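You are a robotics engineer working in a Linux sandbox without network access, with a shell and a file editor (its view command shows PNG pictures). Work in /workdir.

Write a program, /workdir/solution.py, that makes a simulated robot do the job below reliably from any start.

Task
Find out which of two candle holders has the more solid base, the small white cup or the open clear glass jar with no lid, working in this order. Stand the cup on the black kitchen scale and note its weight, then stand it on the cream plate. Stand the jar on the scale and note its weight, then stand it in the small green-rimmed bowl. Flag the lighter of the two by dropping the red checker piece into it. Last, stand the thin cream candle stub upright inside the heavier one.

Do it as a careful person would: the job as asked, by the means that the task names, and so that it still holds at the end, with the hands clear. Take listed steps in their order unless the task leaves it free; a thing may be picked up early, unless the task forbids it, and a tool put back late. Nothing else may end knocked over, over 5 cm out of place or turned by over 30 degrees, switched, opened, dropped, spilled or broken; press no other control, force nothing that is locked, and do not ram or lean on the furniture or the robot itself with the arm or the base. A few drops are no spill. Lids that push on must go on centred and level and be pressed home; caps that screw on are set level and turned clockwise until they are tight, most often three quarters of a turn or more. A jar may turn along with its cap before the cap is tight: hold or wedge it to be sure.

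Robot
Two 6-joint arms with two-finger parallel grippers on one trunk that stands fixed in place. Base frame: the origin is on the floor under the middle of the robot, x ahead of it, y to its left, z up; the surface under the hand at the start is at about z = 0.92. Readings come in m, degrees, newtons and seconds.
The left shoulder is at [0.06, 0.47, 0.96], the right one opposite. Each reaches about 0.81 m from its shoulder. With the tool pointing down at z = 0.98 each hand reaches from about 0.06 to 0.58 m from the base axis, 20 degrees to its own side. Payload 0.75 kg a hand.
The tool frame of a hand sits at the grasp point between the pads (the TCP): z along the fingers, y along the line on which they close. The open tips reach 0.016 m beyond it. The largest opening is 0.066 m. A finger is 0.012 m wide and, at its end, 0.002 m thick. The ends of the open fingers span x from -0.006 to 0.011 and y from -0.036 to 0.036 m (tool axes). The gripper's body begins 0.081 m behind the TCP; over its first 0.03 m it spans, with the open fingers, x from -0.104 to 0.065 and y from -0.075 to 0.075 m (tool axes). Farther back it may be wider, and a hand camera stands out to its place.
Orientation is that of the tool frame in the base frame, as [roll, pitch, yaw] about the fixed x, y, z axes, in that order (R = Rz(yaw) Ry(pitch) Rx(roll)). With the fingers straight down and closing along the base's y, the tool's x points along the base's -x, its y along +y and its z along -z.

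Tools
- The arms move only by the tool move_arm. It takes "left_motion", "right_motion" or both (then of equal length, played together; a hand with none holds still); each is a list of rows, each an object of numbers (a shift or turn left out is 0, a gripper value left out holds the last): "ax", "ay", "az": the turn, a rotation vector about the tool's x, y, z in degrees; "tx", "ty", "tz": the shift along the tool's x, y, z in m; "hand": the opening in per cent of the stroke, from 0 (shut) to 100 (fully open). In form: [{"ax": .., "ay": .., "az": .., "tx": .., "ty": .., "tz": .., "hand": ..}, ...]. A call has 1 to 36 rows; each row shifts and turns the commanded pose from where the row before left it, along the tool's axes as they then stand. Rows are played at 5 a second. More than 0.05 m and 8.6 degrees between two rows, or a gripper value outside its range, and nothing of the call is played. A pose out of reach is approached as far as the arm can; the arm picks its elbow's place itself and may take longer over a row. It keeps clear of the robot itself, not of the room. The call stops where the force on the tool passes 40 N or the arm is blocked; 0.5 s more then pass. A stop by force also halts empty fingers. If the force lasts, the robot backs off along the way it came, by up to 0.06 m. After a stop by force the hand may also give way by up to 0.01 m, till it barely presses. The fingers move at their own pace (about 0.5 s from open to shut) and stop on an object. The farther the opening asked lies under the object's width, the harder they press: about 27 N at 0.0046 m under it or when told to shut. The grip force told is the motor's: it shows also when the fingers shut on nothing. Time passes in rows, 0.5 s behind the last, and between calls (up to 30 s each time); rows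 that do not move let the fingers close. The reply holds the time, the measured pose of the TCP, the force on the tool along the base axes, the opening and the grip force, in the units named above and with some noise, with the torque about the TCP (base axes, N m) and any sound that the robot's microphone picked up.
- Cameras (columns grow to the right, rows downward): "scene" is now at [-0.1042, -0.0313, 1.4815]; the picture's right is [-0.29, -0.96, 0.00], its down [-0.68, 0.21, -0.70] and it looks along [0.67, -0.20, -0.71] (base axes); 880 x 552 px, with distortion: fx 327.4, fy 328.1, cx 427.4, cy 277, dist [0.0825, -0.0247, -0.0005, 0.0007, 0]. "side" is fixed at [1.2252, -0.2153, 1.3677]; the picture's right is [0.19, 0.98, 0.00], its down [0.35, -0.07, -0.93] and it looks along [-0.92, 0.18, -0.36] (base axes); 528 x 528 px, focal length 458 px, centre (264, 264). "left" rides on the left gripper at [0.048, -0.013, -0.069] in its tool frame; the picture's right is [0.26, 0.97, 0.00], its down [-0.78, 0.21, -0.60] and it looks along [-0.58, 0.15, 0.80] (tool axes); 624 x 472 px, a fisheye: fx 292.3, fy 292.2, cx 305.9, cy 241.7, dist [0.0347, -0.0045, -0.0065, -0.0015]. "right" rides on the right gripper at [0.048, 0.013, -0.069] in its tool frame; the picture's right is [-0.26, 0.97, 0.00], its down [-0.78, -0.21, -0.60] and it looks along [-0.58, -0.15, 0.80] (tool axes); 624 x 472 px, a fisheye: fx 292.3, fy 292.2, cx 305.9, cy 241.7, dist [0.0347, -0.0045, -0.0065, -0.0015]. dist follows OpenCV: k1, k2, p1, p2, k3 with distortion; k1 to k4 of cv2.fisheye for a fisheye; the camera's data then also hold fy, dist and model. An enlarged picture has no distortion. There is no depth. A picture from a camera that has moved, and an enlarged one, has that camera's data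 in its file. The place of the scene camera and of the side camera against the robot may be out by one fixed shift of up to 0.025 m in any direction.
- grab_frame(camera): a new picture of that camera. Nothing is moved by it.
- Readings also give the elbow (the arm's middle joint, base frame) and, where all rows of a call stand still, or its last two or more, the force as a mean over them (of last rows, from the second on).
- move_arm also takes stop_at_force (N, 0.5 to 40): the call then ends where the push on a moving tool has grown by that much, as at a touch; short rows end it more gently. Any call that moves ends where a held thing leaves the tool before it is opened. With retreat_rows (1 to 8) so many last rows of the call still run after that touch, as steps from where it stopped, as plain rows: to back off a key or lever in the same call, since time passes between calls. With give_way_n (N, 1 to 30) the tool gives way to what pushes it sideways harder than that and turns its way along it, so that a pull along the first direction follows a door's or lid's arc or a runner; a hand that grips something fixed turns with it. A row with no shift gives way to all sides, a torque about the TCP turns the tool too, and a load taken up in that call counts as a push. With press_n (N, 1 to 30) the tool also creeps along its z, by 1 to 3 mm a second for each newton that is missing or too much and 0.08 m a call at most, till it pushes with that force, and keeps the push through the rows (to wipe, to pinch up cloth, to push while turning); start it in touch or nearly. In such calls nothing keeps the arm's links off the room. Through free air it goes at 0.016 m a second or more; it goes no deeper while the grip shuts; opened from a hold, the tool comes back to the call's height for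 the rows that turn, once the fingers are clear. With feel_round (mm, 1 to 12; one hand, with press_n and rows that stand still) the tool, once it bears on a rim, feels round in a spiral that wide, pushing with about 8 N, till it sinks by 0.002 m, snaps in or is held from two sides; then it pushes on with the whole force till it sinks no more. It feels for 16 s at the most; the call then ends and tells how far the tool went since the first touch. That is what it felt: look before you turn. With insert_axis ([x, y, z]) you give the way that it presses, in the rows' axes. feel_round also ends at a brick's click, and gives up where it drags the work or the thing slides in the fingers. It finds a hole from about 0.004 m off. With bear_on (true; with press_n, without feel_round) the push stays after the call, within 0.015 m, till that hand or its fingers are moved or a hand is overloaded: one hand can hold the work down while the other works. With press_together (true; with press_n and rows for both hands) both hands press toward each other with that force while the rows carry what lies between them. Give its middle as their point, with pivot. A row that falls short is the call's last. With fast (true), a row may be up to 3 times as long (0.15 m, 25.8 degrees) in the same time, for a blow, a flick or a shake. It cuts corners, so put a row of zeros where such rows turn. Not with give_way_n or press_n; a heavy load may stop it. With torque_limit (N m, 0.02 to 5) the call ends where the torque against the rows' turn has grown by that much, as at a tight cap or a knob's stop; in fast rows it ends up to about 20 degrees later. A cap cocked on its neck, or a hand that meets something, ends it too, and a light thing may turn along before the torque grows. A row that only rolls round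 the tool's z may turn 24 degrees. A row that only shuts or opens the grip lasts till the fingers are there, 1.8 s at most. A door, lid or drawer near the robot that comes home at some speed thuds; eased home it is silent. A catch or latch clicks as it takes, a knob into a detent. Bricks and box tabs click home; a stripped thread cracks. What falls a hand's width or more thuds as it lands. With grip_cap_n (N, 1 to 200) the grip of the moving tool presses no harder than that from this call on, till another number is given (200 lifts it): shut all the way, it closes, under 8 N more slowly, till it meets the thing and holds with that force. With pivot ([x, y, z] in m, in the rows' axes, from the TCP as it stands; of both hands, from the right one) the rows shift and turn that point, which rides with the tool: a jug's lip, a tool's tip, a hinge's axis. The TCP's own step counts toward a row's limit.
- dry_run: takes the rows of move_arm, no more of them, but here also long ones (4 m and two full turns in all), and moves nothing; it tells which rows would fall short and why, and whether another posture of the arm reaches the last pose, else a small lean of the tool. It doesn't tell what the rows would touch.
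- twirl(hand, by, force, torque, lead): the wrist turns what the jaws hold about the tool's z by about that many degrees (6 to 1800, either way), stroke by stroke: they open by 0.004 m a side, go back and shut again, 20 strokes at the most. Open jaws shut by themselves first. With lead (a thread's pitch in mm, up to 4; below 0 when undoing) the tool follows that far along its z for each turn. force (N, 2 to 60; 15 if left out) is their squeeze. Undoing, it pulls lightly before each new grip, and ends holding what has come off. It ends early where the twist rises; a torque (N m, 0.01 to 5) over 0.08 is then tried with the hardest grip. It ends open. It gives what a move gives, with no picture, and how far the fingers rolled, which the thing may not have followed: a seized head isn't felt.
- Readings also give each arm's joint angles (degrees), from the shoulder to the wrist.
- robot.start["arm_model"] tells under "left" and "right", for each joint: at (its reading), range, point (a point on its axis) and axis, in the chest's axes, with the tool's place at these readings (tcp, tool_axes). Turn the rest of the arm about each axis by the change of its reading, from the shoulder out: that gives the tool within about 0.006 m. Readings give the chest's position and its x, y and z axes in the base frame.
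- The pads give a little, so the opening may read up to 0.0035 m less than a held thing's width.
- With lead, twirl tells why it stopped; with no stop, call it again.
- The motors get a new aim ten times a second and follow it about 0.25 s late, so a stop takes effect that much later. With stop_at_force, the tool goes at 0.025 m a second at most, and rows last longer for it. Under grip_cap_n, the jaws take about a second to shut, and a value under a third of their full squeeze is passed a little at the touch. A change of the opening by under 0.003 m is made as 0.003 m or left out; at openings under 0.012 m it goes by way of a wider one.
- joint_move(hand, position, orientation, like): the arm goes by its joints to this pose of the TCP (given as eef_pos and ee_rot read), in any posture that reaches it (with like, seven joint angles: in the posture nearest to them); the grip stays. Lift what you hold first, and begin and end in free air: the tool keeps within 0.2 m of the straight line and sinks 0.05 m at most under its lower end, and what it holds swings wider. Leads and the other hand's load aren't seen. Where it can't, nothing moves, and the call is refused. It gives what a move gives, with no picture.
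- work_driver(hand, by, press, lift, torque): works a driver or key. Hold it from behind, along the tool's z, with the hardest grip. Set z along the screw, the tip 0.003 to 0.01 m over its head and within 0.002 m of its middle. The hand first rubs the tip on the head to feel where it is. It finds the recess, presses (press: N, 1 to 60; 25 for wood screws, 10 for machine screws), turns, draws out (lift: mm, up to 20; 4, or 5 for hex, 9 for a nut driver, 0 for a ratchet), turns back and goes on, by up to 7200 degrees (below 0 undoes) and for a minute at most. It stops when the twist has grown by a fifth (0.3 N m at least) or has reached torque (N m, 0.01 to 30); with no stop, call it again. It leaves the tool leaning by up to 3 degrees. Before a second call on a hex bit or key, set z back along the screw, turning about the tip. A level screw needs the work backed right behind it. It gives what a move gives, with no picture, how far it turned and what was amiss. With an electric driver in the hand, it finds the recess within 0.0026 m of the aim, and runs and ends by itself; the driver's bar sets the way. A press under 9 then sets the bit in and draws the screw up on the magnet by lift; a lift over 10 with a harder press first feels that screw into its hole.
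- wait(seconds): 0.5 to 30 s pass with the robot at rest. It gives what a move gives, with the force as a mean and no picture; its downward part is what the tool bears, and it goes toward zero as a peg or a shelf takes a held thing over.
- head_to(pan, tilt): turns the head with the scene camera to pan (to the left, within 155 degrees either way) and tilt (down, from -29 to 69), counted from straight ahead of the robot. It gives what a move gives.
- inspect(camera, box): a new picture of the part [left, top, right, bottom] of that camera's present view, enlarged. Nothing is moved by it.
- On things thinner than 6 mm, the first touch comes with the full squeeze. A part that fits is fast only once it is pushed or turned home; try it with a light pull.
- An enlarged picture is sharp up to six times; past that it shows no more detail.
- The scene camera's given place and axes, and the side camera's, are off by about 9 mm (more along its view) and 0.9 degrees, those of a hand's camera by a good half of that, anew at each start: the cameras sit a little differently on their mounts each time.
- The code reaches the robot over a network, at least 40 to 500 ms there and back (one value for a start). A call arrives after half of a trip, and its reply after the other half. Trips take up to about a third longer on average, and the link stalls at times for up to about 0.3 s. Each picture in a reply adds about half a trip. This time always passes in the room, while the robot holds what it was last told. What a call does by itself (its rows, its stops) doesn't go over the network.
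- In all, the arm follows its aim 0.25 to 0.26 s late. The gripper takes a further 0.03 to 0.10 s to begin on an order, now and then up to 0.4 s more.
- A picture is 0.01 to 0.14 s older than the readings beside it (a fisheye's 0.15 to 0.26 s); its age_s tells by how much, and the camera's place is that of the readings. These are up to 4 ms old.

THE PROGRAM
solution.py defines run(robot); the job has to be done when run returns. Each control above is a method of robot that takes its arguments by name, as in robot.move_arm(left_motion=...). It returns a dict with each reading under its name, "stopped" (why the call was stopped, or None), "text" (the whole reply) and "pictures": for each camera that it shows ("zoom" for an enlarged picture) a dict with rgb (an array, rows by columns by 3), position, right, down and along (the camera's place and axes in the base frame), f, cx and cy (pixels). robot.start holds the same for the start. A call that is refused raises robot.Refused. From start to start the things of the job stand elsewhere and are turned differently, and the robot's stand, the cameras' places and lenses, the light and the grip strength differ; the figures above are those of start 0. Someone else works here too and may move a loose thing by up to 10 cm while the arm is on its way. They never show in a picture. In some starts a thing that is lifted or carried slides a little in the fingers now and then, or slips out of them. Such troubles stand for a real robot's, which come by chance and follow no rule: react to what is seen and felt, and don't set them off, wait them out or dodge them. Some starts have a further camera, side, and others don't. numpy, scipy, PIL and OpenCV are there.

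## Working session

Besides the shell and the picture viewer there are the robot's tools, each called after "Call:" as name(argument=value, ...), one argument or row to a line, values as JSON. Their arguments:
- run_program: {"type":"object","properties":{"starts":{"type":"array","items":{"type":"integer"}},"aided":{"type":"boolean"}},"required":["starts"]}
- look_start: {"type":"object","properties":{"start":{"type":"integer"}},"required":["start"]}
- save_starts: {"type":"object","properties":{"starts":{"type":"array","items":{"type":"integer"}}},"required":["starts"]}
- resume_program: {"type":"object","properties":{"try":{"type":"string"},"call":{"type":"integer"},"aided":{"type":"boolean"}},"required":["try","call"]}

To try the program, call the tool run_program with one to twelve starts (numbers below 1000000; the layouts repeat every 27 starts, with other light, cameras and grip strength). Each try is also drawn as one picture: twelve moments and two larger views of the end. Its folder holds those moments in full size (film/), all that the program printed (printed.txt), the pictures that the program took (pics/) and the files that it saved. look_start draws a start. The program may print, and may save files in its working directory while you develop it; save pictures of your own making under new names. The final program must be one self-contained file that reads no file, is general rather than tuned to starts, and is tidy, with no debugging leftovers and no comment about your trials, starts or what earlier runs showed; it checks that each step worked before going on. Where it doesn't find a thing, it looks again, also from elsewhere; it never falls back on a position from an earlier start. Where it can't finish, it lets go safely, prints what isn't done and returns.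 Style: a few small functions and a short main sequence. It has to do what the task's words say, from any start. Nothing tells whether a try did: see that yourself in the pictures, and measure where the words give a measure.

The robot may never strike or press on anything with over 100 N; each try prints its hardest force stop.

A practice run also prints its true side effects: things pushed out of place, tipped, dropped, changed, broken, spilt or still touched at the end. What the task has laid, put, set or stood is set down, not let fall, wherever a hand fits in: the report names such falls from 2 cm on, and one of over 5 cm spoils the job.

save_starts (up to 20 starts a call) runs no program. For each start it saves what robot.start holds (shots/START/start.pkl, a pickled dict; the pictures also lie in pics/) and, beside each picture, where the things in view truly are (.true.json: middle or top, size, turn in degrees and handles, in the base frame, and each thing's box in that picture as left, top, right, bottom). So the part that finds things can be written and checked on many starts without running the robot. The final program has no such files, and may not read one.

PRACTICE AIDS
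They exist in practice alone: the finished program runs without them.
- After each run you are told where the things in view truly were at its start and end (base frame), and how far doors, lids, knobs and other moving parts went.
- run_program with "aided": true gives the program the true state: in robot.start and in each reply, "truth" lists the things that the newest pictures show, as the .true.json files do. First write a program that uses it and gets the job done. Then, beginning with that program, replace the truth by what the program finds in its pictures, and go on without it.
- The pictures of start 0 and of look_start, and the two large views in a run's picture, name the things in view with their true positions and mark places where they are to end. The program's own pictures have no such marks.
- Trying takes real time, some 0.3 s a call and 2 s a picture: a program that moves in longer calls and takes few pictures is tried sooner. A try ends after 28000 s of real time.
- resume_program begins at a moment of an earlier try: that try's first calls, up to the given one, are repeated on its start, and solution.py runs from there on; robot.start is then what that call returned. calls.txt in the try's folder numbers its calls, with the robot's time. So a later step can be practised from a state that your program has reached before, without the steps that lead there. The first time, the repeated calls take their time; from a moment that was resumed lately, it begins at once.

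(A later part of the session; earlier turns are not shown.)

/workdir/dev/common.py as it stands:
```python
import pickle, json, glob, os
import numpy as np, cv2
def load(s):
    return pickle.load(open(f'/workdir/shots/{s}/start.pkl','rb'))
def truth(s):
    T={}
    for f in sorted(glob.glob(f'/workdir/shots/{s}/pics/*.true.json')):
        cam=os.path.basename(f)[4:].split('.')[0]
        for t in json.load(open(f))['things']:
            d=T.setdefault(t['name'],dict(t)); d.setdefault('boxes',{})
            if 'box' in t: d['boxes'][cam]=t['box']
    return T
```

```bash
cd /workdir; head -3 runs/004_start3/printed.txt; ls runs/004_start3/pics/*.png | tr '\n' ' '; cat > dev/mont.py <<'E'
import sys, cv2, numpy as np
def mont(ims, cols, w, h=None):
    h=h or w; out=[]
    for im in ims:
        if isinstance(im,str): im=cv2.imread(im)
        if im.ndim==2: im=cv2.cvtColor(im,cv2.COLOR_GRAY2BGR)
        s=min(w/im.shape[1],h/im.shape[0]); im=cv2.resize(im,None,fx=s,fy=s,interpolation=cv2.INTER_AREA if s<1 else cv2.INTER_CUBIC)
        c=np.zeros((h,w,3),np.uint8); c[:im.shape[0],:im.shape[1]]=im[:h,:w]; out.append(c)
    while len(out)%cols: out.append(np.zeros((h,w,3),np.uint8))
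    return np.vstack([np.hstack(out[i:i+cols]) for i in range(0,len(out),cols)])
if __name__=='__main__':
    o,cols,w,h=sys.argv[1],*map(int,sys.argv[2:5])
    cv2.imwrite(o,mont(sys.argv[5:],cols,w,h))
E
python3 dev/mont.py view/a.png 4 440 440 runs/004_start3/pics/*zoom*.png
```

```text
espresso cup [414, 201, 488, 275] 0.821293830871582 7.46 times; it has an f, cx and cy of its own {'position': array([-0.0988,  0.    ,  1.4825]), 'right': array([ 5.e-04, -1.e+00,  0.e+00]), 'down': array([-7.059e-01, -4.000e-04, -7.083e-01]), 'along': array([ 7.083e-01,  4.000e-04, -7.059e-01]), 'f': 2422.7, 'cx': 264.4, 'cy': 562.9, 'age_s': 0.018, 'rgb': (548, 880, 3)}
side plate [278, 220, 405, 347] 0.8018946647644043 4.34 times; it has an f, cx and cy of its own {'position': array([-0.0988,  0.    ,  1.4825]), 'right': array([ 5.e-04, -1.e+00,  0.e+00]), 'down': array([-7.059e-01, -4.000e-04, -7.083e-01]), 'along': array([ 7.083e-01,  4.000e-04, -7.059e-01]), 'f': 1409.5, 'cx': 807.9, 'cy': 246.2, 'age_s': 0.019, 'rgb': (548, 880, 3)}
mason jar [490, 203, 558, 271] 0.7161831855773926 8.14 times; it has an f, cx and cy of its own {'position': array([-0.0988,  0.    ,  1.4825]), 'right': array([ 5.e-04, -1.e+00,  0.e+00]), 'down': array([-7.059e-01, -4.000e-04, -7.083e-01]), 'along': array([ 7.083e-01,  4.000e-04, -7.059e-01]), 'f': 2642.2, 'cx': -337.5, 'cy': 596.1, 'age_s': 0.019, 'rgb': (548, 880, 3)}
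runs/004_start3/pics/000_left.png runs/004_start3/pics/000_right.png runs/004_start3/pics/000_scene.png runs/004_start3/pics/000_side.png runs/004_start3/pics/003_scene.png runs/004_start3/pics/004_zoom.png runs/004_start3/pics/005_zoom.png runs/004_start3/pics/006_zoom.png runs/004_start3/pics/007_zoom.png runs/004_start3/pics/008_zoom.png runs/004_start3/pics/009_zoom.png runs/004_start3/pics/010_zoom.png runs/004_start3/pics/011_side.png runs/004_start3/pics/012_zoom.png runs/004_start3/pics/013_zoom.png runs/004_start3/pics/014_zoom.png runs/004_start3/pics/015_zoom.png runs/004_start3/pics/016_zoom.png runs/004_start3/pics/017_zoom.png runs/004_start3/pics/018_zoom.png 
```

View /workdir/view/a.png

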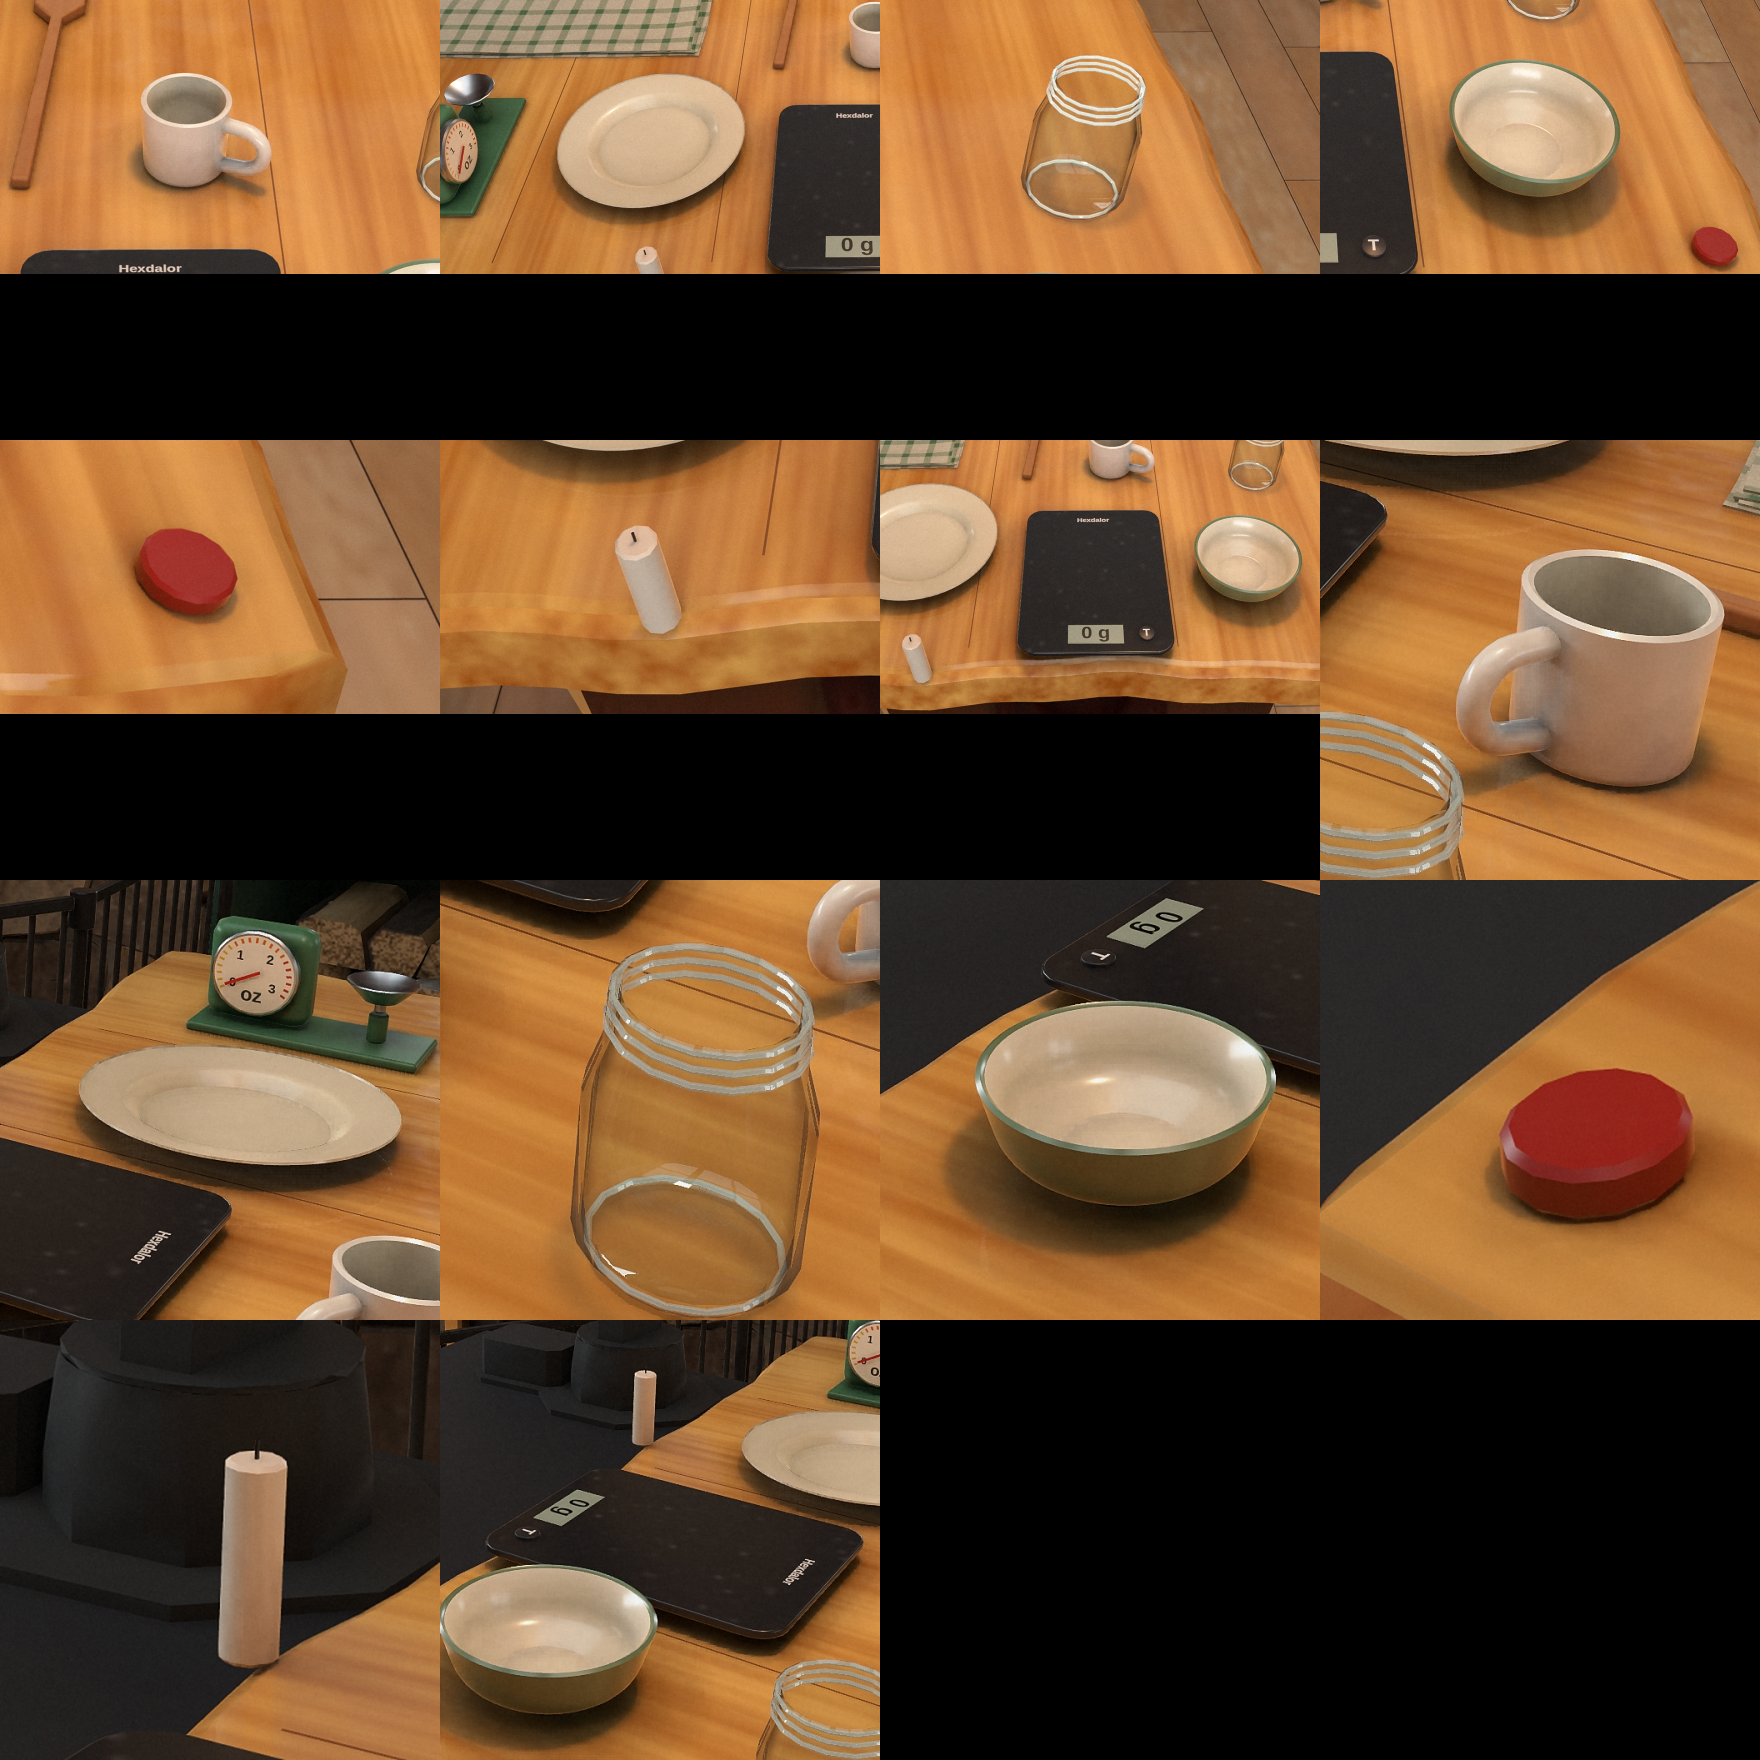

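Call:
look_start(
  start=1,
)

```text
time: 0.0
left_eef_pos: [0.3008, 0.4694, 1.194]
left_ee_rot: [179.9, -0.5, -179.9]
left_force: [-0.4, 0.5, -0.3]
left_wrist_torque: [0.0, 0.0, 0.0]
left_grip_width: 0.066
left_finger_force: 0.0
left_joint angles: [0.1, -16.5, 0.0, 81.0, -0.1, 116.0, 0.2]
left_elbow: [0.032, 0.4701, 1.2649]
right_eef_pos: [0.2558, -0.1379, 1.1956]
right_ee_rot: [-179.4, -0.2, -180.0]
right_force: [-0.7, -1.2, -0.8]
right_wrist_torque: [0.05, 0.0, -0.01]
right_grip_width: 0.066
right_finger_force: 0.1
right_joint angles: [59.5, 14.8, 0.0, 42.8, -0.1, 123.0, 59.4]
right_elbow: [0.1281, -0.354, 1.235]
chest position: [0.0, 0.0, 0.9601]
chest axes: [[1.0, 0.0, 0.0], [0.0, 1.0, 0.0], [0.0, 0.0, 1.0]]
head pan, tilt: [1.0, 36.6]
pictures: runs/005_start1/pics/000_scene.png, runs/005_start1/pics/000_right.png, runs/005_start1/pics/000_left.png, runs/005_start1/pics/000_side.png
```

Call:
look_start(
  start=2,
)

```text
time: 0.0
left_eef_pos: [0.3005, 0.4698, 1.1932]
left_ee_rot: [179.9, -0.4, -179.9]
left_force: [-0.7, 0.6, -0.2]
left_wrist_torque: [-0.01, -0.07, -0.02]
left_grip_width: 0.066
left_finger_force: 0.1
left_joint angles: [0.1, -16.7, 0.0, 81.4, -0.1, 115.8, 0.1]
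left_elbow: [0.0308, 0.47, 1.2639]
right_eef_pos: [0.3005, -0.1878, 1.1961]
right_ee_rot: [-179.5, -0.4, -180.0]
right_force: [-0.1, 0.1, 1.1]
right_wrist_torque: [-0.04, 0.02, 0.01]
right_grip_width: 0.066
right_finger_force: 0.2
right_joint angles: [49.5, 10.7, 0.0, 48.8, 0.0, 121.1, 49.5]
right_elbow: [0.134, -0.3828, 1.2439]
chest position: [-0.0001, -0.0001, 0.9599]
chest axes: [[1.0, -0.0002, 0.0], [0.0002, 1.0, 0.0], [0.0, 0.0, 1.0]]
head pan, tilt: [-4.2, 38.7]
pictures: runs/006_start2/pics/000_scene.png, runs/006_start2/pics/000_right.png, runs/006_start2/pics/000_left.png, runs/006_start2/pics/000_side.png
```

Call:
look_start(
  start=5,
)

```text
time: 0.0
left_eef_pos: [0.3011, 0.4698, 1.1932]
left_ee_rot: [179.9, -0.4, -179.9]
left_force: [1.1, -0.1, 1.1]
left_wrist_torque: [0.0, 0.06, -0.03]
left_grip_width: 0.0661
left_finger_force: 0.1
left_joint angles: [0.1, -16.6, 0.0, 81.2, -0.1, 115.8, 0.1]
left_elbow: [0.031, 0.47, 1.265]
right_eef_pos: [0.3009, -0.1874, 1.1963]
right_ee_rot: [-179.6, -0.3, -179.9]
right_force: [0.1, -0.2, -0.9]
right_wrist_torque: [-0.01, 0.06, -0.01]
right_grip_width: 0.0661
right_finger_force: 0.0
right_joint angles: [49.6, 10.8, 0.0, 48.6, 0.0, 121.1, 49.4]
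right_elbow: [0.1341, -0.3831, 1.2429]
chest position: [0.0001, -0.0001, 0.9602]
chest axes: [[1.0, -0.0002, 0.0], [0.0002, 1.0, 0.0], [0.0, 0.0, 1.0]]
head pan, tilt: [0.1, 49.6]
pictures: runs/007_start5/pics/000_scene.png, runs/007_start5/pics/000_right.png, runs/007_start5/pics/000_left.png, runs/007_start5/pics/000_side.png
```

Call:
look_start(
  start=8,
)

```text
time: 0.0
left_eef_pos: [0.3001, 0.4699, 1.1581]
left_ee_rot: [179.9, -0.5, -179.9]
left_force: [0.7, 0.4, 0.1]
left_wrist_torque: [-0.01, -0.09, -0.03]
left_grip_width: 0.0659
left_finger_force: 0.0
left_joint angles: [0.1, -19.2, 0.0, 90.8, -0.1, 109.0, 0.1]
left_elbow: [0.0172, 0.4701, 1.263]
right_eef_pos: [0.3006, -0.4698, 1.1584]
right_ee_rot: [179.9, -0.3, 179.9]
right_force: [0.3, -0.1, 0.4]
right_wrist_torque: [0.03, 0.01, 0.06]
right_grip_width: 0.0659
right_finger_force: 0.1
right_joint angles: [0.0, -19.3, 0.0, 90.8, 0.1, 108.9, 0.1]
right_elbow: [0.0171, -0.4702, 1.2631]
chest position: [-0.0001, 0.0001, 0.96]
chest axes: [[1.0, 0.0, 0.0], [0.0, 1.0, 0.0], [0.0, 0.0, 1.0]]
head pan, tilt: [-12.7, 44.2]
pictures: runs/008_start8/pics/000_scene.png, runs/008_start8/pics/000_right.png, runs/008_start8/pics/000_left.png, runs/008_start8/pics/000_side.png
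```

Call:
look_start(
  start=13,
)

```text
time: 0.0
left_eef_pos: [0.3005, 0.4705, 1.1579]
left_ee_rot: [-180.0, -0.4, 179.9]
left_force: [0.0, 0.6, 0.4]
left_wrist_torque: [0.03, -0.04, 0.02]
left_grip_width: 0.066
left_finger_force: 0.1
left_joint angles: [-0.1, -19.2, 0.0, 90.8, 0.0, 108.9, -0.2]
left_elbow: [0.0169, 0.4699, 1.2629]
right_eef_pos: [0.3003, -0.4699, 1.1582]
right_ee_rot: [180.0, -0.4, 179.9]
right_force: [0.0, -0.1, -0.6]
right_wrist_torque: [0.02, -0.04, 0.02]
right_grip_width: 0.066
right_finger_force: 0.1
right_joint angles: [0.0, -19.3, 0.0, 90.8, 0.1, 108.9, 0.1]
right_elbow: [0.0169, -0.4699, 1.263]
chest position: [0.0, -0.0, 0.9599]
chest axes: [[1.0, 0.0, 0.0], [0.0, 1.0, 0.0], [0.0, 0.0, 1.0]]
head pan, tilt: [-10.9, 43.8]
pictures: runs/009_start13/pics/000_scene.png, runs/009_start13/pics/000_right.png, runs/009_start13/pics/000_left.png, runs/009_start13/pics/000_side.png
```

Call:
look_start(
  start=47,
)

```text
time: 0.0
left_eef_pos: [0.3011, 0.4699, 1.1927]
left_ee_rot: [180.0, -0.5, 179.8]
left_force: [0.2, 0.5, -0.3]
left_wrist_torque: [-0.01, -0.04, -0.04]
left_grip_width: 0.066
left_finger_force: 0.0
left_joint angles: [0.0, -16.6, 0.0, 81.4, 0.1, 115.8, -0.2]
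left_elbow: [0.0311, 0.4698, 1.265]
right_eef_pos: [0.2852, -0.2111, 1.1963]
right_ee_rot: [-179.6, -0.3, -180.0]
right_force: [-1.0, 0.7, -1.1]
right_wrist_torque: [0.03, -0.02, -0.01]
right_grip_width: 0.066
right_finger_force: 0.1
right_joint angles: [49.0, 3.9, 0.0, 58.1, 0.0, 118.5, 49.0]
right_elbow: [0.112, -0.4098, 1.2551]
chest position: [0.0, -0.0001, 0.96]
chest axes: [[1.0, -0.0002, 0.0], [0.0002, 1.0, 0.0], [0.0, 0.0, 1.0]]
head pan, tilt: [1.4, 41.2]
pictures: runs/010_start47/pics/000_scene.png, runs/010_start47/pics/000_right.png, runs/010_start47/pics/000_left.png, runs/010_start47/pics/000_side.png
```

```bash
cd /workdir; python3 - <<'E'
import sys,glob; sys.path.insert(0,'dev')
from mont import *
ims=[cv2.imread(f)[130:400,330:800] for f in sorted(glob.glob('runs/00[5-9]*/pics/000_scene.png')+glob.glob('runs/010*/pics/000_scene.png'))]
cv2.imwrite('view/a.png',mont(ims,3,560,322))
E
```

```text
(no output)
```

View /workdir/view/a.png

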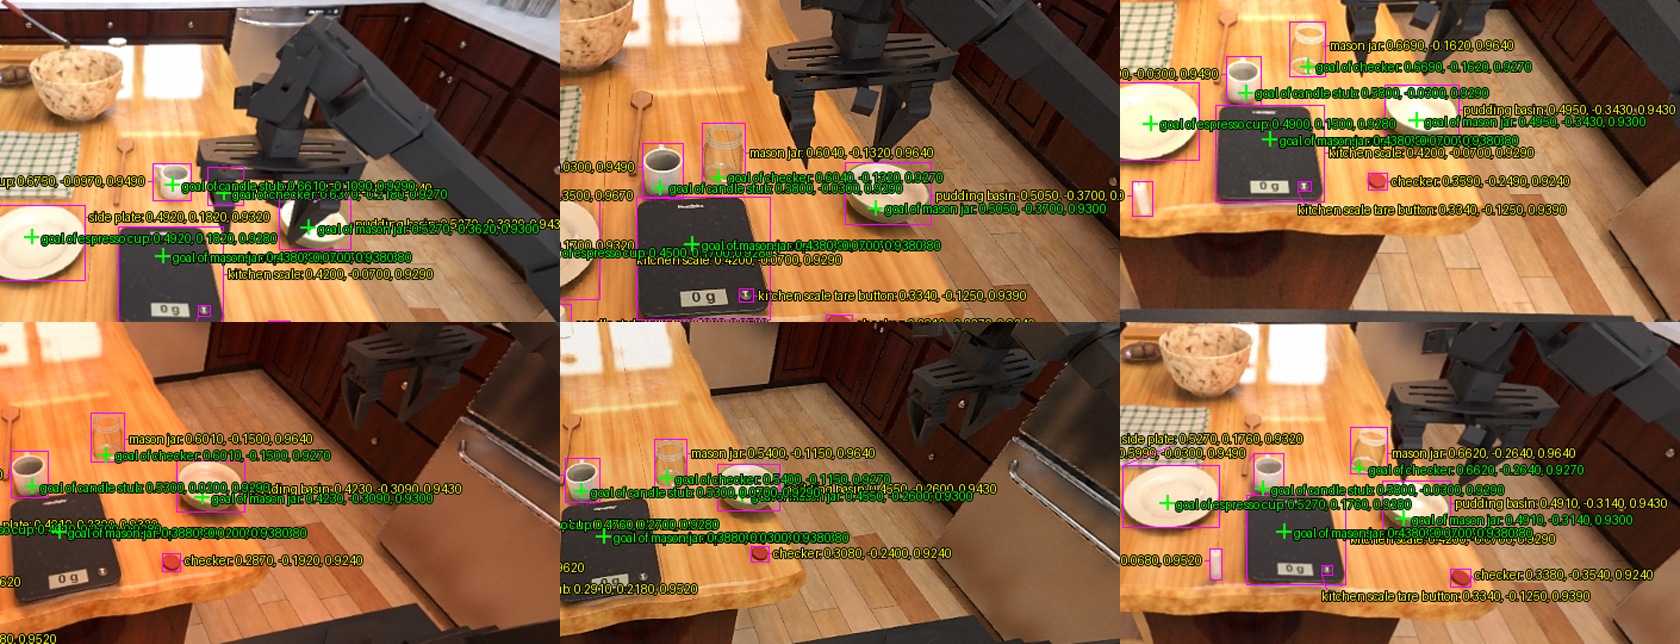

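```bash
cd /workdir
cat > solution.py <<'E'
import numpy as np, time, pickle, cv2
from scipy.spatial.transform import Rotation as Rot
SH={'left':np.array([0.06,0.47,0.96]),'right':np.array([0.06,-0.47,0.96])}
def orient(yaw,tilt):
    return Rot.from_euler('z',yaw)*Rot.from_euler('y',np.pi-tilt)
class Arm:
    def __init__(s,robot,side): s.robot=robot; s.side=side; s.take(robot.start)
    def take(s,r):
        s.r=r; s.p=np.array(r[s.side+'_eef_pos']); s.R=Rot.from_euler('xyz',r[s.side+'_ee_rot'],degrees=True); return r
    def play(s,rows,**k): return s.take(s.robot.move_arm(**{s.side+'_motion':rows},**k))
    def go(s,p,R=None,step=0.03,hand=None,still=0,**k):
        R=s.R if R is None else R
        d=p-s.p; w=(s.R.inv()*R).as_rotvec()
        n=int(max(1,np.ceil(np.linalg.norm(d)/step),np.ceil(np.degrees(np.linalg.norm(w))/6)))
        rows=[];Q=s.R
        for i in range(n):
            t=Q.inv().apply(d/n); a=np.degrees(w/n)
            rows.append(dict(zip(('tx','ty','tz','ax','ay','az'),map(float,[*t,*a])))); Q=Q*Rot.from_rotvec(w/n)
            if hand is not None: rows[-1]['hand']=hand
        r=s.play(rows+[{'tx':0}]*still,**k); s.log('go',p,R); return r
    def log(s,tag,p,R):
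        r=s.r
        print(tag,r['time'],'err',np.round((s.p-p)*1000,1),np.round((s.R*R.inv()).as_rotvec(degrees=True),1),'F',r[s.side+'_force'],'w',r[s.side+'_grip_width'],r[s.side+'_finger_force'],r[s.side+'_joint angles'],r['stopped'])
def run(robot):
    T={t['name']:t for t in robot.start['truth']}
    a=Arm(robot,'right')
    p0,R0=a.p,a.R
    for i in range(3): a.play([{'tx':0}]*2); a.log('zero',p0,R0)
    c=T['espresso cup']; y=np.radians(c['yaw']); cup=np.array(c['centre'])-0.0195*np.array([np.cos(y),np.sin(y),0]); cup[2]=0.978
    jar=np.array(T['mason jar']['centre']); jar[2]=1.009
    for obj,tilt in ((cup,45),(jar,35)):
        d=obj-SH['right']; yaw=np.arctan2(d[1],d[0]); R=orient(yaw,np.radians(tilt))
        side=R.apply([0,1,0])
        for up,back in ((0.07,0.05),(0.04,0.03),(0.025,0.0)):
            p=obj+side*0.028+[0,0,up]-R.apply([0,0,1])*back
            for i in range(3): a.go(p,R)
            a.take(robot.wait(seconds=1)); a.log('wait',p,R)
            robot.grab_frame(camera='right')
        z=robot.inspect(camera='right',box=[150,50,450,280])['pictures']['zoom']; print({k:v for k,v in z.items() if k!='rgb'},z['rgb'].shape)
        robot.grab_frame(camera='side'); robot.grab_frame(camera='scene')
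        for dd in ([0,0,0.002],[0,0,0.002],[0,0,-0.002],[0,0,-0.002],[0.002,0,0],[0.002,0,0],[-0.002,0,0],[0,0.002,0],[0,0.002,0],[0,-0.002,0]):
            q=a.p+dd; print(dd,end=' '); a.go(q,a.R)
        a.go(p+[0,0,0.08]-R.apply([0,0,1])*0.04,R)
E
```

```text
(no output)
```

Call:
run_program(
  starts=[3],
  aided=true,
)

```text
start 3: the program ran to its end; ended at 49 s after 61 calls; force stops 0; side effects: none; picture: runs/011_start3/film.png
truly, at the start (base frame, m): espresso cup middle [0.58, -0.063, 0.949], turned -120.0 degrees; kitchen scale pan top [0.388, -0.02, 0.938], turned -90.0 degrees; side plate middle [0.43, 0.2, 0.932], turned -82.0 degrees; mason jar middle [0.564, -0.247, 0.964], turned 78.0 degrees; pudding basin middle [0.38, -0.198, 0.943], turned 26.0 degrees; checker middle [0.293, -0.315, 0.924], turned -150.0 degrees; candle stub middle [0.245, 0.163, 0.952], turned 67.0 degrees; egg scale middle [0.42, 0.4, 0.962], turned 0.0 degrees; egg scale pan middle [0.468, 0.4, 0.967], slid to 0.0001 (shut 0.0, open 0.006); kitchen scale tare button middle [0.284, -0.075, 0.939], slid to -0.0 (shut 0.0, open 0.002); kitchen scale middle [0.37, -0.02, 0.929], turned -90.0 degrees
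truly, at the end (base frame, m): espresso cup middle [0.58, -0.063, 0.949], turned -120.0 degrees; kitchen scale pan top [0.388, -0.02, 0.938], turned -90.0 degrees; side plate middle [0.43, 0.2, 0.932], turned -82.0 degrees; mason jar middle [0.564, -0.247, 0.964], turned 78.0 degrees; pudding basin middle [0.38, -0.198, 0.943], turned 26.0 degrees; checker middle [0.293, -0.315, 0.924], turned -150.0 degrees; candle stub middle [0.245, 0.163, 0.952], turned 67.0 degrees; egg scale middle [0.42, 0.4, 0.962], turned 0.0 degrees; egg scale pan middle [0.468, 0.4, 0.967], slid to 0.0001 (shut 0.0, open 0.006); kitchen scale middle [0.37, -0.02, 0.929], turned -90.0 degrees; kitchen scale tare button middle [0.284, -0.075, 0.939], slid to -0.0 (shut 0.0, open 0.002); wooden paddle middle [0.7, 0.06, 0.925], turned -5.0 degrees
truly, parts that move: egg scale pan slides from 0 (shut) to 6 (open) mm: 0.1 at the start, 0.1 to 0.1 on the way, 0.1 at the end; kitchen scale tare button slides from 0 (shut) to 2 (open) mm: -0 at the start, -0 to -0 on the way, -0 at the end
 78.8, -3.0, 54.3, 4.8] None
go 34.1 err [-0.  -0.  -2.8] [-0.2  0.1  0. ] F [3.4, 2.6, 6.1] w 0.066 0.1 [27.8, 12.1, 0.0, 79.1, -3.0, 54.1, 4.8] None
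wait 35.6 err [-0.  -0.1 -3.3] [-0.2  0.1  0. ] F [-1.0, -0.2, 3.4] w 0.066 0.1 [27.7, 12.1, 0.0, 79.2, -2.9, 54.1, 4.8] None
go 36.7 err [0.  0.6 3.1] [-0.1 -0.1  0.1] F [1.6, 1.3, 6.7] w 0.066 0.1 [27.6, 15.9, 0.0, 80.1, -3.0, 49.1, 4.8] None
go 37.5 err [ 0.2  0.1 -2.3] [0.3 0.  0.1] F [3.2, 2.9, 5.9] w 0.066 0.1 [27.4, 16.0, 0.0, 81.1, -2.3, 48.0, 4.5] None
go 38.2 err [-1.2 -1.  -3.2] [-0.1  0.5  0. ] F [-13.6, -7.1, -5.9] w 0.066 0.0 [27.4, 16.0, 0.0, 81.1, -2.4, 48.5, 4.4] None
wait 39.8 err [-1.1 -1.  -3.1] [-0.1  0.5  0.1] F [-12.8, -5.9, -4.0] w 0.066 0.1 [27.4, 16.0, 0.0, 81.0, -2.4, 48.6, 4.4] None
{'position': array([ 0.4757, -0.2426,  1.061 ]), 'right': array([-0.199 ,  0.969 ,  0.1466]), 'down': array([ 0.3602, -0.0668,  0.9305]), 'along': array([ 0.9114,  0.238 , -0.3357]), 'f': 474.8, 'cx': 326.9, 'cy': 478.7, 'age_s': 0.166} (624, 624, 3)
[0, 0, 0.002] go 40.9 err [ 0.2  0.  -0.6] [-0.   0.1 -0. ] F [-12.8, -7.7, -5.8] w 0.066 0.1 [27.4, 16.0, 0.0, 80.7, -2.4, 49.0, 4.4] None
[0, 0, 0.002] go 41.7 err [ 0.2  0.  -0.3] [0. 0. 0.] F [-13.1, -7.2, -5.7] w 0.066 0.1 [27.4, 16.0, 0.0, 80.3, -2.4, 49.4, 4.4] None
[0, 0, -0.002] go 42.4 err [0.1 0.  2.1] [0. 0. 0.] F [-8.9, -4.2, -0.5] w 0.066 0.1 [27.4, 16.0, 0.0, 80.3, -2.4, 49.4, 4.4] None
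[0, 0, -0.002] go 43.2 err [0.7 0.2 2.1] [ 0.1 -0.2 -0. ] F [-2.3, -1.7, 5.0] w 0.066 0.1 [27.4, 16.1, 0.0, 80.3, -2.4, 49.2, 4.4] None
[0.002, 0, 0] go 44.0 err [-1.5  0.1 -2.6] [-0.2  0.2 -0.1] F [-9.3, -5.4, -1.0] w 0.066 0.0 [27.4, 16.4, 0.0, 80.3, -2.4, 49.2, 4.4] None
[0.002, 0, 0] go 44.7 err [-1.2  0.5 -0.9] [0. 0. 0.] F [-14.1, -6.1, -3.6] w 0.066 0.1 [27.4, 16.6, 0.0, 80.1, -2.4, 49.2, 4.4] None
[-0.002, 0, 0] go 45.5 err [2.2 0.  0.1] [0. 0. 0.] F [-5.4, -1.7, 0.1] w 0.066 0.1 [27.3, 16.6, 0.0, 80.0, -2.4, 49.2, 4.4] None
[0, 0.002, 0] go 46.2 err [ 0.1 -2.   0. ] [0. 0. 0.] F [-13.7, -7.5, -3.3] w 0.066 0.2 [27.3, 16.6, 0.0, 80.0, -2.5, 49.2, 4.4] None
[0, 0.002, 0] go 47.0 err [-0.5 -0.1  0.4] [ 0.  -0.1 -0. ] F [-14.8, -8.3, -5.2] w 0.066 0.1 [27.6, 16.7, 0.0, 79.9, -2.7, 49.2, 4.7] None
[0, -0.002, 0] go 47.8 err [0.1 2.1 0.1] [-0.1 -0.  -0.1] F [-5.8, -1.6, 0.3] w 0.066 0.1 [27.6, 16.7, 0.0, 79.9, -2.7, 49.2, 4.7] None
go 49.1 err [  4.5   2.4 -20.1] [-0.7  1.6 -0.4] F [0.3, 0.6, -7.9] w 0.066 0.0 [27.8, 13.9, 0.0, 65.2, -2.6, 67.7, 4.5] None
```

```bash
cd /workdir; head -34 runs/011_start3/printed.txt | cut -c1-150; python3 dev/mont.py view/a.png 3 560 424 $(ls runs/011_start3/pics/*.png | grep -v 000_ | grep -v scene)
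```

```text
zero 1.0 err [ 0.  -0.1  0. ] [ 0.1  0.  -0. ] F [-2.1, -1.6, -1.7] w 0.066 0.1 [49.1, 5.8, 0.0, 55.6, 0.0, 119.1, 49.1] None
zero 1.9 err [ 0.  -0.1  0.1] [ 0.1  0.  -0. ] F [-2.4, -0.2, -1.6] w 0.066 0.0 [49.1, 5.8, 0.0, 55.6, 0.0, 119.1, 49.1] None
zero 2.9 err [ 0.1 -0.1  0.1] [ 0.1  0.  -0. ] F [-1.8, -0.6, -1.1] w 0.066 0.0 [49.1, 5.8, 0.0, 55.6, 0.0, 119.1, 49.1] None
go 5.7 err [-3.9 -2.  -1.4] [-0.6  0.8 -0.3] F [-16.1, -13.6, -7.2] w 0.066 0.0 [42.1, 30.4, 0.0, 52.4, -3.2, 53.3, 4.5] None
go 6.4 err [0.4 1.  0.3] [0.2 0.1 0.2] F [-16.2, -13.7, -6.3] w 0.066 0.0 [41.8, 31.0, 0.0, 51.7, -2.4, 52.3, 3.6] None
go 7.2 err [2.1 1.7 1.3] [ 0.6 -0.6  0.2] F [5.3, 5.7, 6.8] w 0.066 0.0 [41.8, 31.1, 0.0, 51.6, -2.6, 51.6, 3.6] None
wait 8.8 err [2.1 1.6 0.7] [ 0.5 -0.5  0.2] F [3.9, 3.9, 6.1] w 0.066 0.1 [41.7, 31.1, 0.0, 51.7, -2.6, 51.6, 3.6] None
go 9.8 err [ 0.9 -1.8  5.4] [ 0.  -0.4 -0.2] F [2.7, 3.0, 6.6] w 0.066 0.1 [41.7, 33.7, 0.0, 54.6, -3.4, 46.6, 4.4] None
go 10.6 err [ 1.5 -0.7 -1.8] [-0.2 -0.1 -0.2] F [-5.6, -4.1, 1.1] w 0.066 0.0 [41.7, 34.2, 0.0, 55.0, -3.4, 46.1, 4.5] None
go 11.3 err [-0.3  0.5 -4.2] [-0.3  0.3  0. ] F [6.7, 5.2, 6.4] w 0.066 0.1 [41.8, 34.2, 0.0, 55.3, -3.0, 46.0, 4.3] None
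wait 12.9 err [-0.4  0.6 -4.8] [-0.2  0.4  0.1] F [1.7, 2.9, 3.8] w 0.066 0.1 [41.8, 34.2, 0.0, 55.4, -2.9, 45.9, 4.2] None
go 13.9 err [-3.  -0.4  0.1] [-0.1  0.4  0.1] F [-17.4, -13.8, -2.7] w 0.066 0.0 [41.7, 39.5, 0.0, 52.1, -2.8, 44.0, 4.2] None
go 14.7 err [-0.6  1.5 -0.6] [0.2 0.1 0.1] F [-17.5, -14.6, -1.6] w 0.066 0.1 [41.7, 40.1, 0.0, 51.4, -2.8, 43.6, 4.2] None
go 15.6 err [ 1.5  0.3 -0.1] [-0.  -0.4 -0.1] F [-5.3, -4.3, 0.1] w 0.066 0.1 [41.7, 40.1, 0.0, 51.4, -3.5, 43.4, 4.5] None
wait 17.1 err [ 1.6  0.4 -0.2] [ 0.  -0.4 -0.1] F [-6.6, -4.6, -0.7] w 0.066 0.1 [41.7, 40.1, 0.0, 51.4, -3.4, 43.4, 4.4] None
{'position': array([ 0.5018, -0.0655,  1.018 ]), 'right': array([-0.4621,  0.869 ,  0.1772]), 'down': array([ 0.2208, -0.0807,  0.972 ]), 'along': arr
[0, 0, 0.002] go 18.2 err [ 0.1 -0.2 -1.6] [-0.1  0.1  0.1] F [-18.1, -15.2, -6.0] w 0.066 0.1 [41.6, 40.1, 0.0, 51.3, -3.3, 43.5, 4.3] None
[0, 0, 0.002] go 19.0 err [-0.1 -0.4 -0.9] [ 0.   0.  -0.1] F [-17.3, -15.1, -5.9] w 0.066 0.1 [41.6, 40.1, 0.0, 51.0, -3.3, 43.8, 4.3] None
[0, 0, -0.002] go 19.8 err [ 0.2 -0.2  2.1] [0. 0. 0.] F [-11.2, -9.2, -2.3] w 0.066 0.0 [41.6, 40.1, 0.0, 51.0, -3.3, 43.8, 4.3] None
[0, 0, -0.002] go 20.5 err [ 0.2 -0.2  1.9] [0. 0. 0.] F [-1.7, -0.3, 2.8] w 0.066 0.0 [41.5, 40.1, 0.0, 51.0, -3.3, 43.8, 4.2] None
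[0.002, 0, 0] go 21.3 err [-1.   0.2  0.1] [ 0.1 -0.1 -0. ] F [-18.2, -15.9, -4.9] w 0.066 0.0 [41.5, 40.3, 0.0, 50.8, -3.2, 43.8, 4.2] None
[0.002, 0, 0] go 22.1 err [-0.3  0.4  0.3] [ 0.1 -0.2 -0. ] F [-20.3, -16.1, -4.6] w 0.066 0.0 [41.4, 40.7, 0.0, 50.1, -3.1, 43.9, 4.0] None
[-0.002, 0, 0] go 22.8 err [ 2.1  0.  -0.1] [0. 0. 0.] F [4.5, 4.5, 3.8] w 0.066 0.0 [41.4, 40.7, 0.0, 50.1, -3.1, 43.9, 4.0] None
[0, 0.002, 0] go 23.6 err [ 0.  -2.  -0.1] [-0.   0.1 -0. ] F [-19.1, -17.8, -5.3] w 0.066 0.0 [41.4, 40.7, 0.0, 50.1, -3.1, 43.9, 4.0] None
[0, 0.002, 0] go 24.3 err [0.3 0.2 0.1] [ 0.  -0.1  0. ] F [-18.2, -17.3, -5.7] w 0.066 0.1 [41.5, 41.1, 0.0, 49.3, -3.2, 44.3, 4.2] None
[0, -0.002, 0] go 25.1 err [ 0.   2.1 -0.1] [0. 0. 0.] F [6.2, 4.7, 5.2] w 0.066 0.0 [41.5, 41.2, 0.0, 49.2, -3.2, 44.3, 4.2] None
go 26.5 err [  4.1   1.4 -26.1] [-1.4  1.4 -0.4] F [0.6, 0.8, -7.8] w 0.066 0.0 [41.7, 36.4, 0.0, 41.1, -2.8, 59.7, 3.7] None
go 28.4 err [ 0.4 -0.7  9.2] [ 1.2 -0.8  0.3] F [15.8, 8.8, 5.8] w 0.066 0.0 [27.3, 9.7, 0.0, 71.7, -1.4, 62.5, 3.6] None
go 29.2 err [-2.1 -2.6  3.3] [0.1 0.1 0.2] F [13.1, 6.7, 6.5] w 0.066 0.1 [27.5, 9.6, 0.0, 72.5, -2.0, 63.0, 3.7] None
go 29.9 err [-3.  -0.7  3.3] [ 0.1  0.  -0.2] F [0.0, -0.1, 0.1] w 0.066 0.1 [27.9, 9.6, 0.0, 72.5, -2.7, 63.0, 4.7] None
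wait 31.5 err [-3.  -0.7  3.5] [ 0.1  0.  -0.2] F [0.4, -1.0, 0.1] w 0.066 0.0 [27.9, 9.6, 0.0, 72.5, -2.7, 63.0, 4.7] None
go 32.5 err [-0.5  1.  10.7] [ 0.6 -0.8 -0.1] F [0.5, 1.2, 6.7] w 0.066 0.1 [27.8, 11.3, 0.0, 78.0, -2.7, 54.8, 4.9] None
go 33.3 err [ 0.5  0.3 -0.4] [-0.1 -0.2  0. ] F [2.2, 1.8, 7.0] w 0.066 0.0 [27.8, 12.0, 0.0, 78.8, -3.0, 54.3, 4.8] None
go 34.1 err [-0.  -0.  -2.8] [-0.2  0.1  0. ] F [3.4, 2.6, 6.1] w 0.066 0.1 [27.8, 12.1, 0.0, 79.1, -3.0, 54.1, 4.8] None
```

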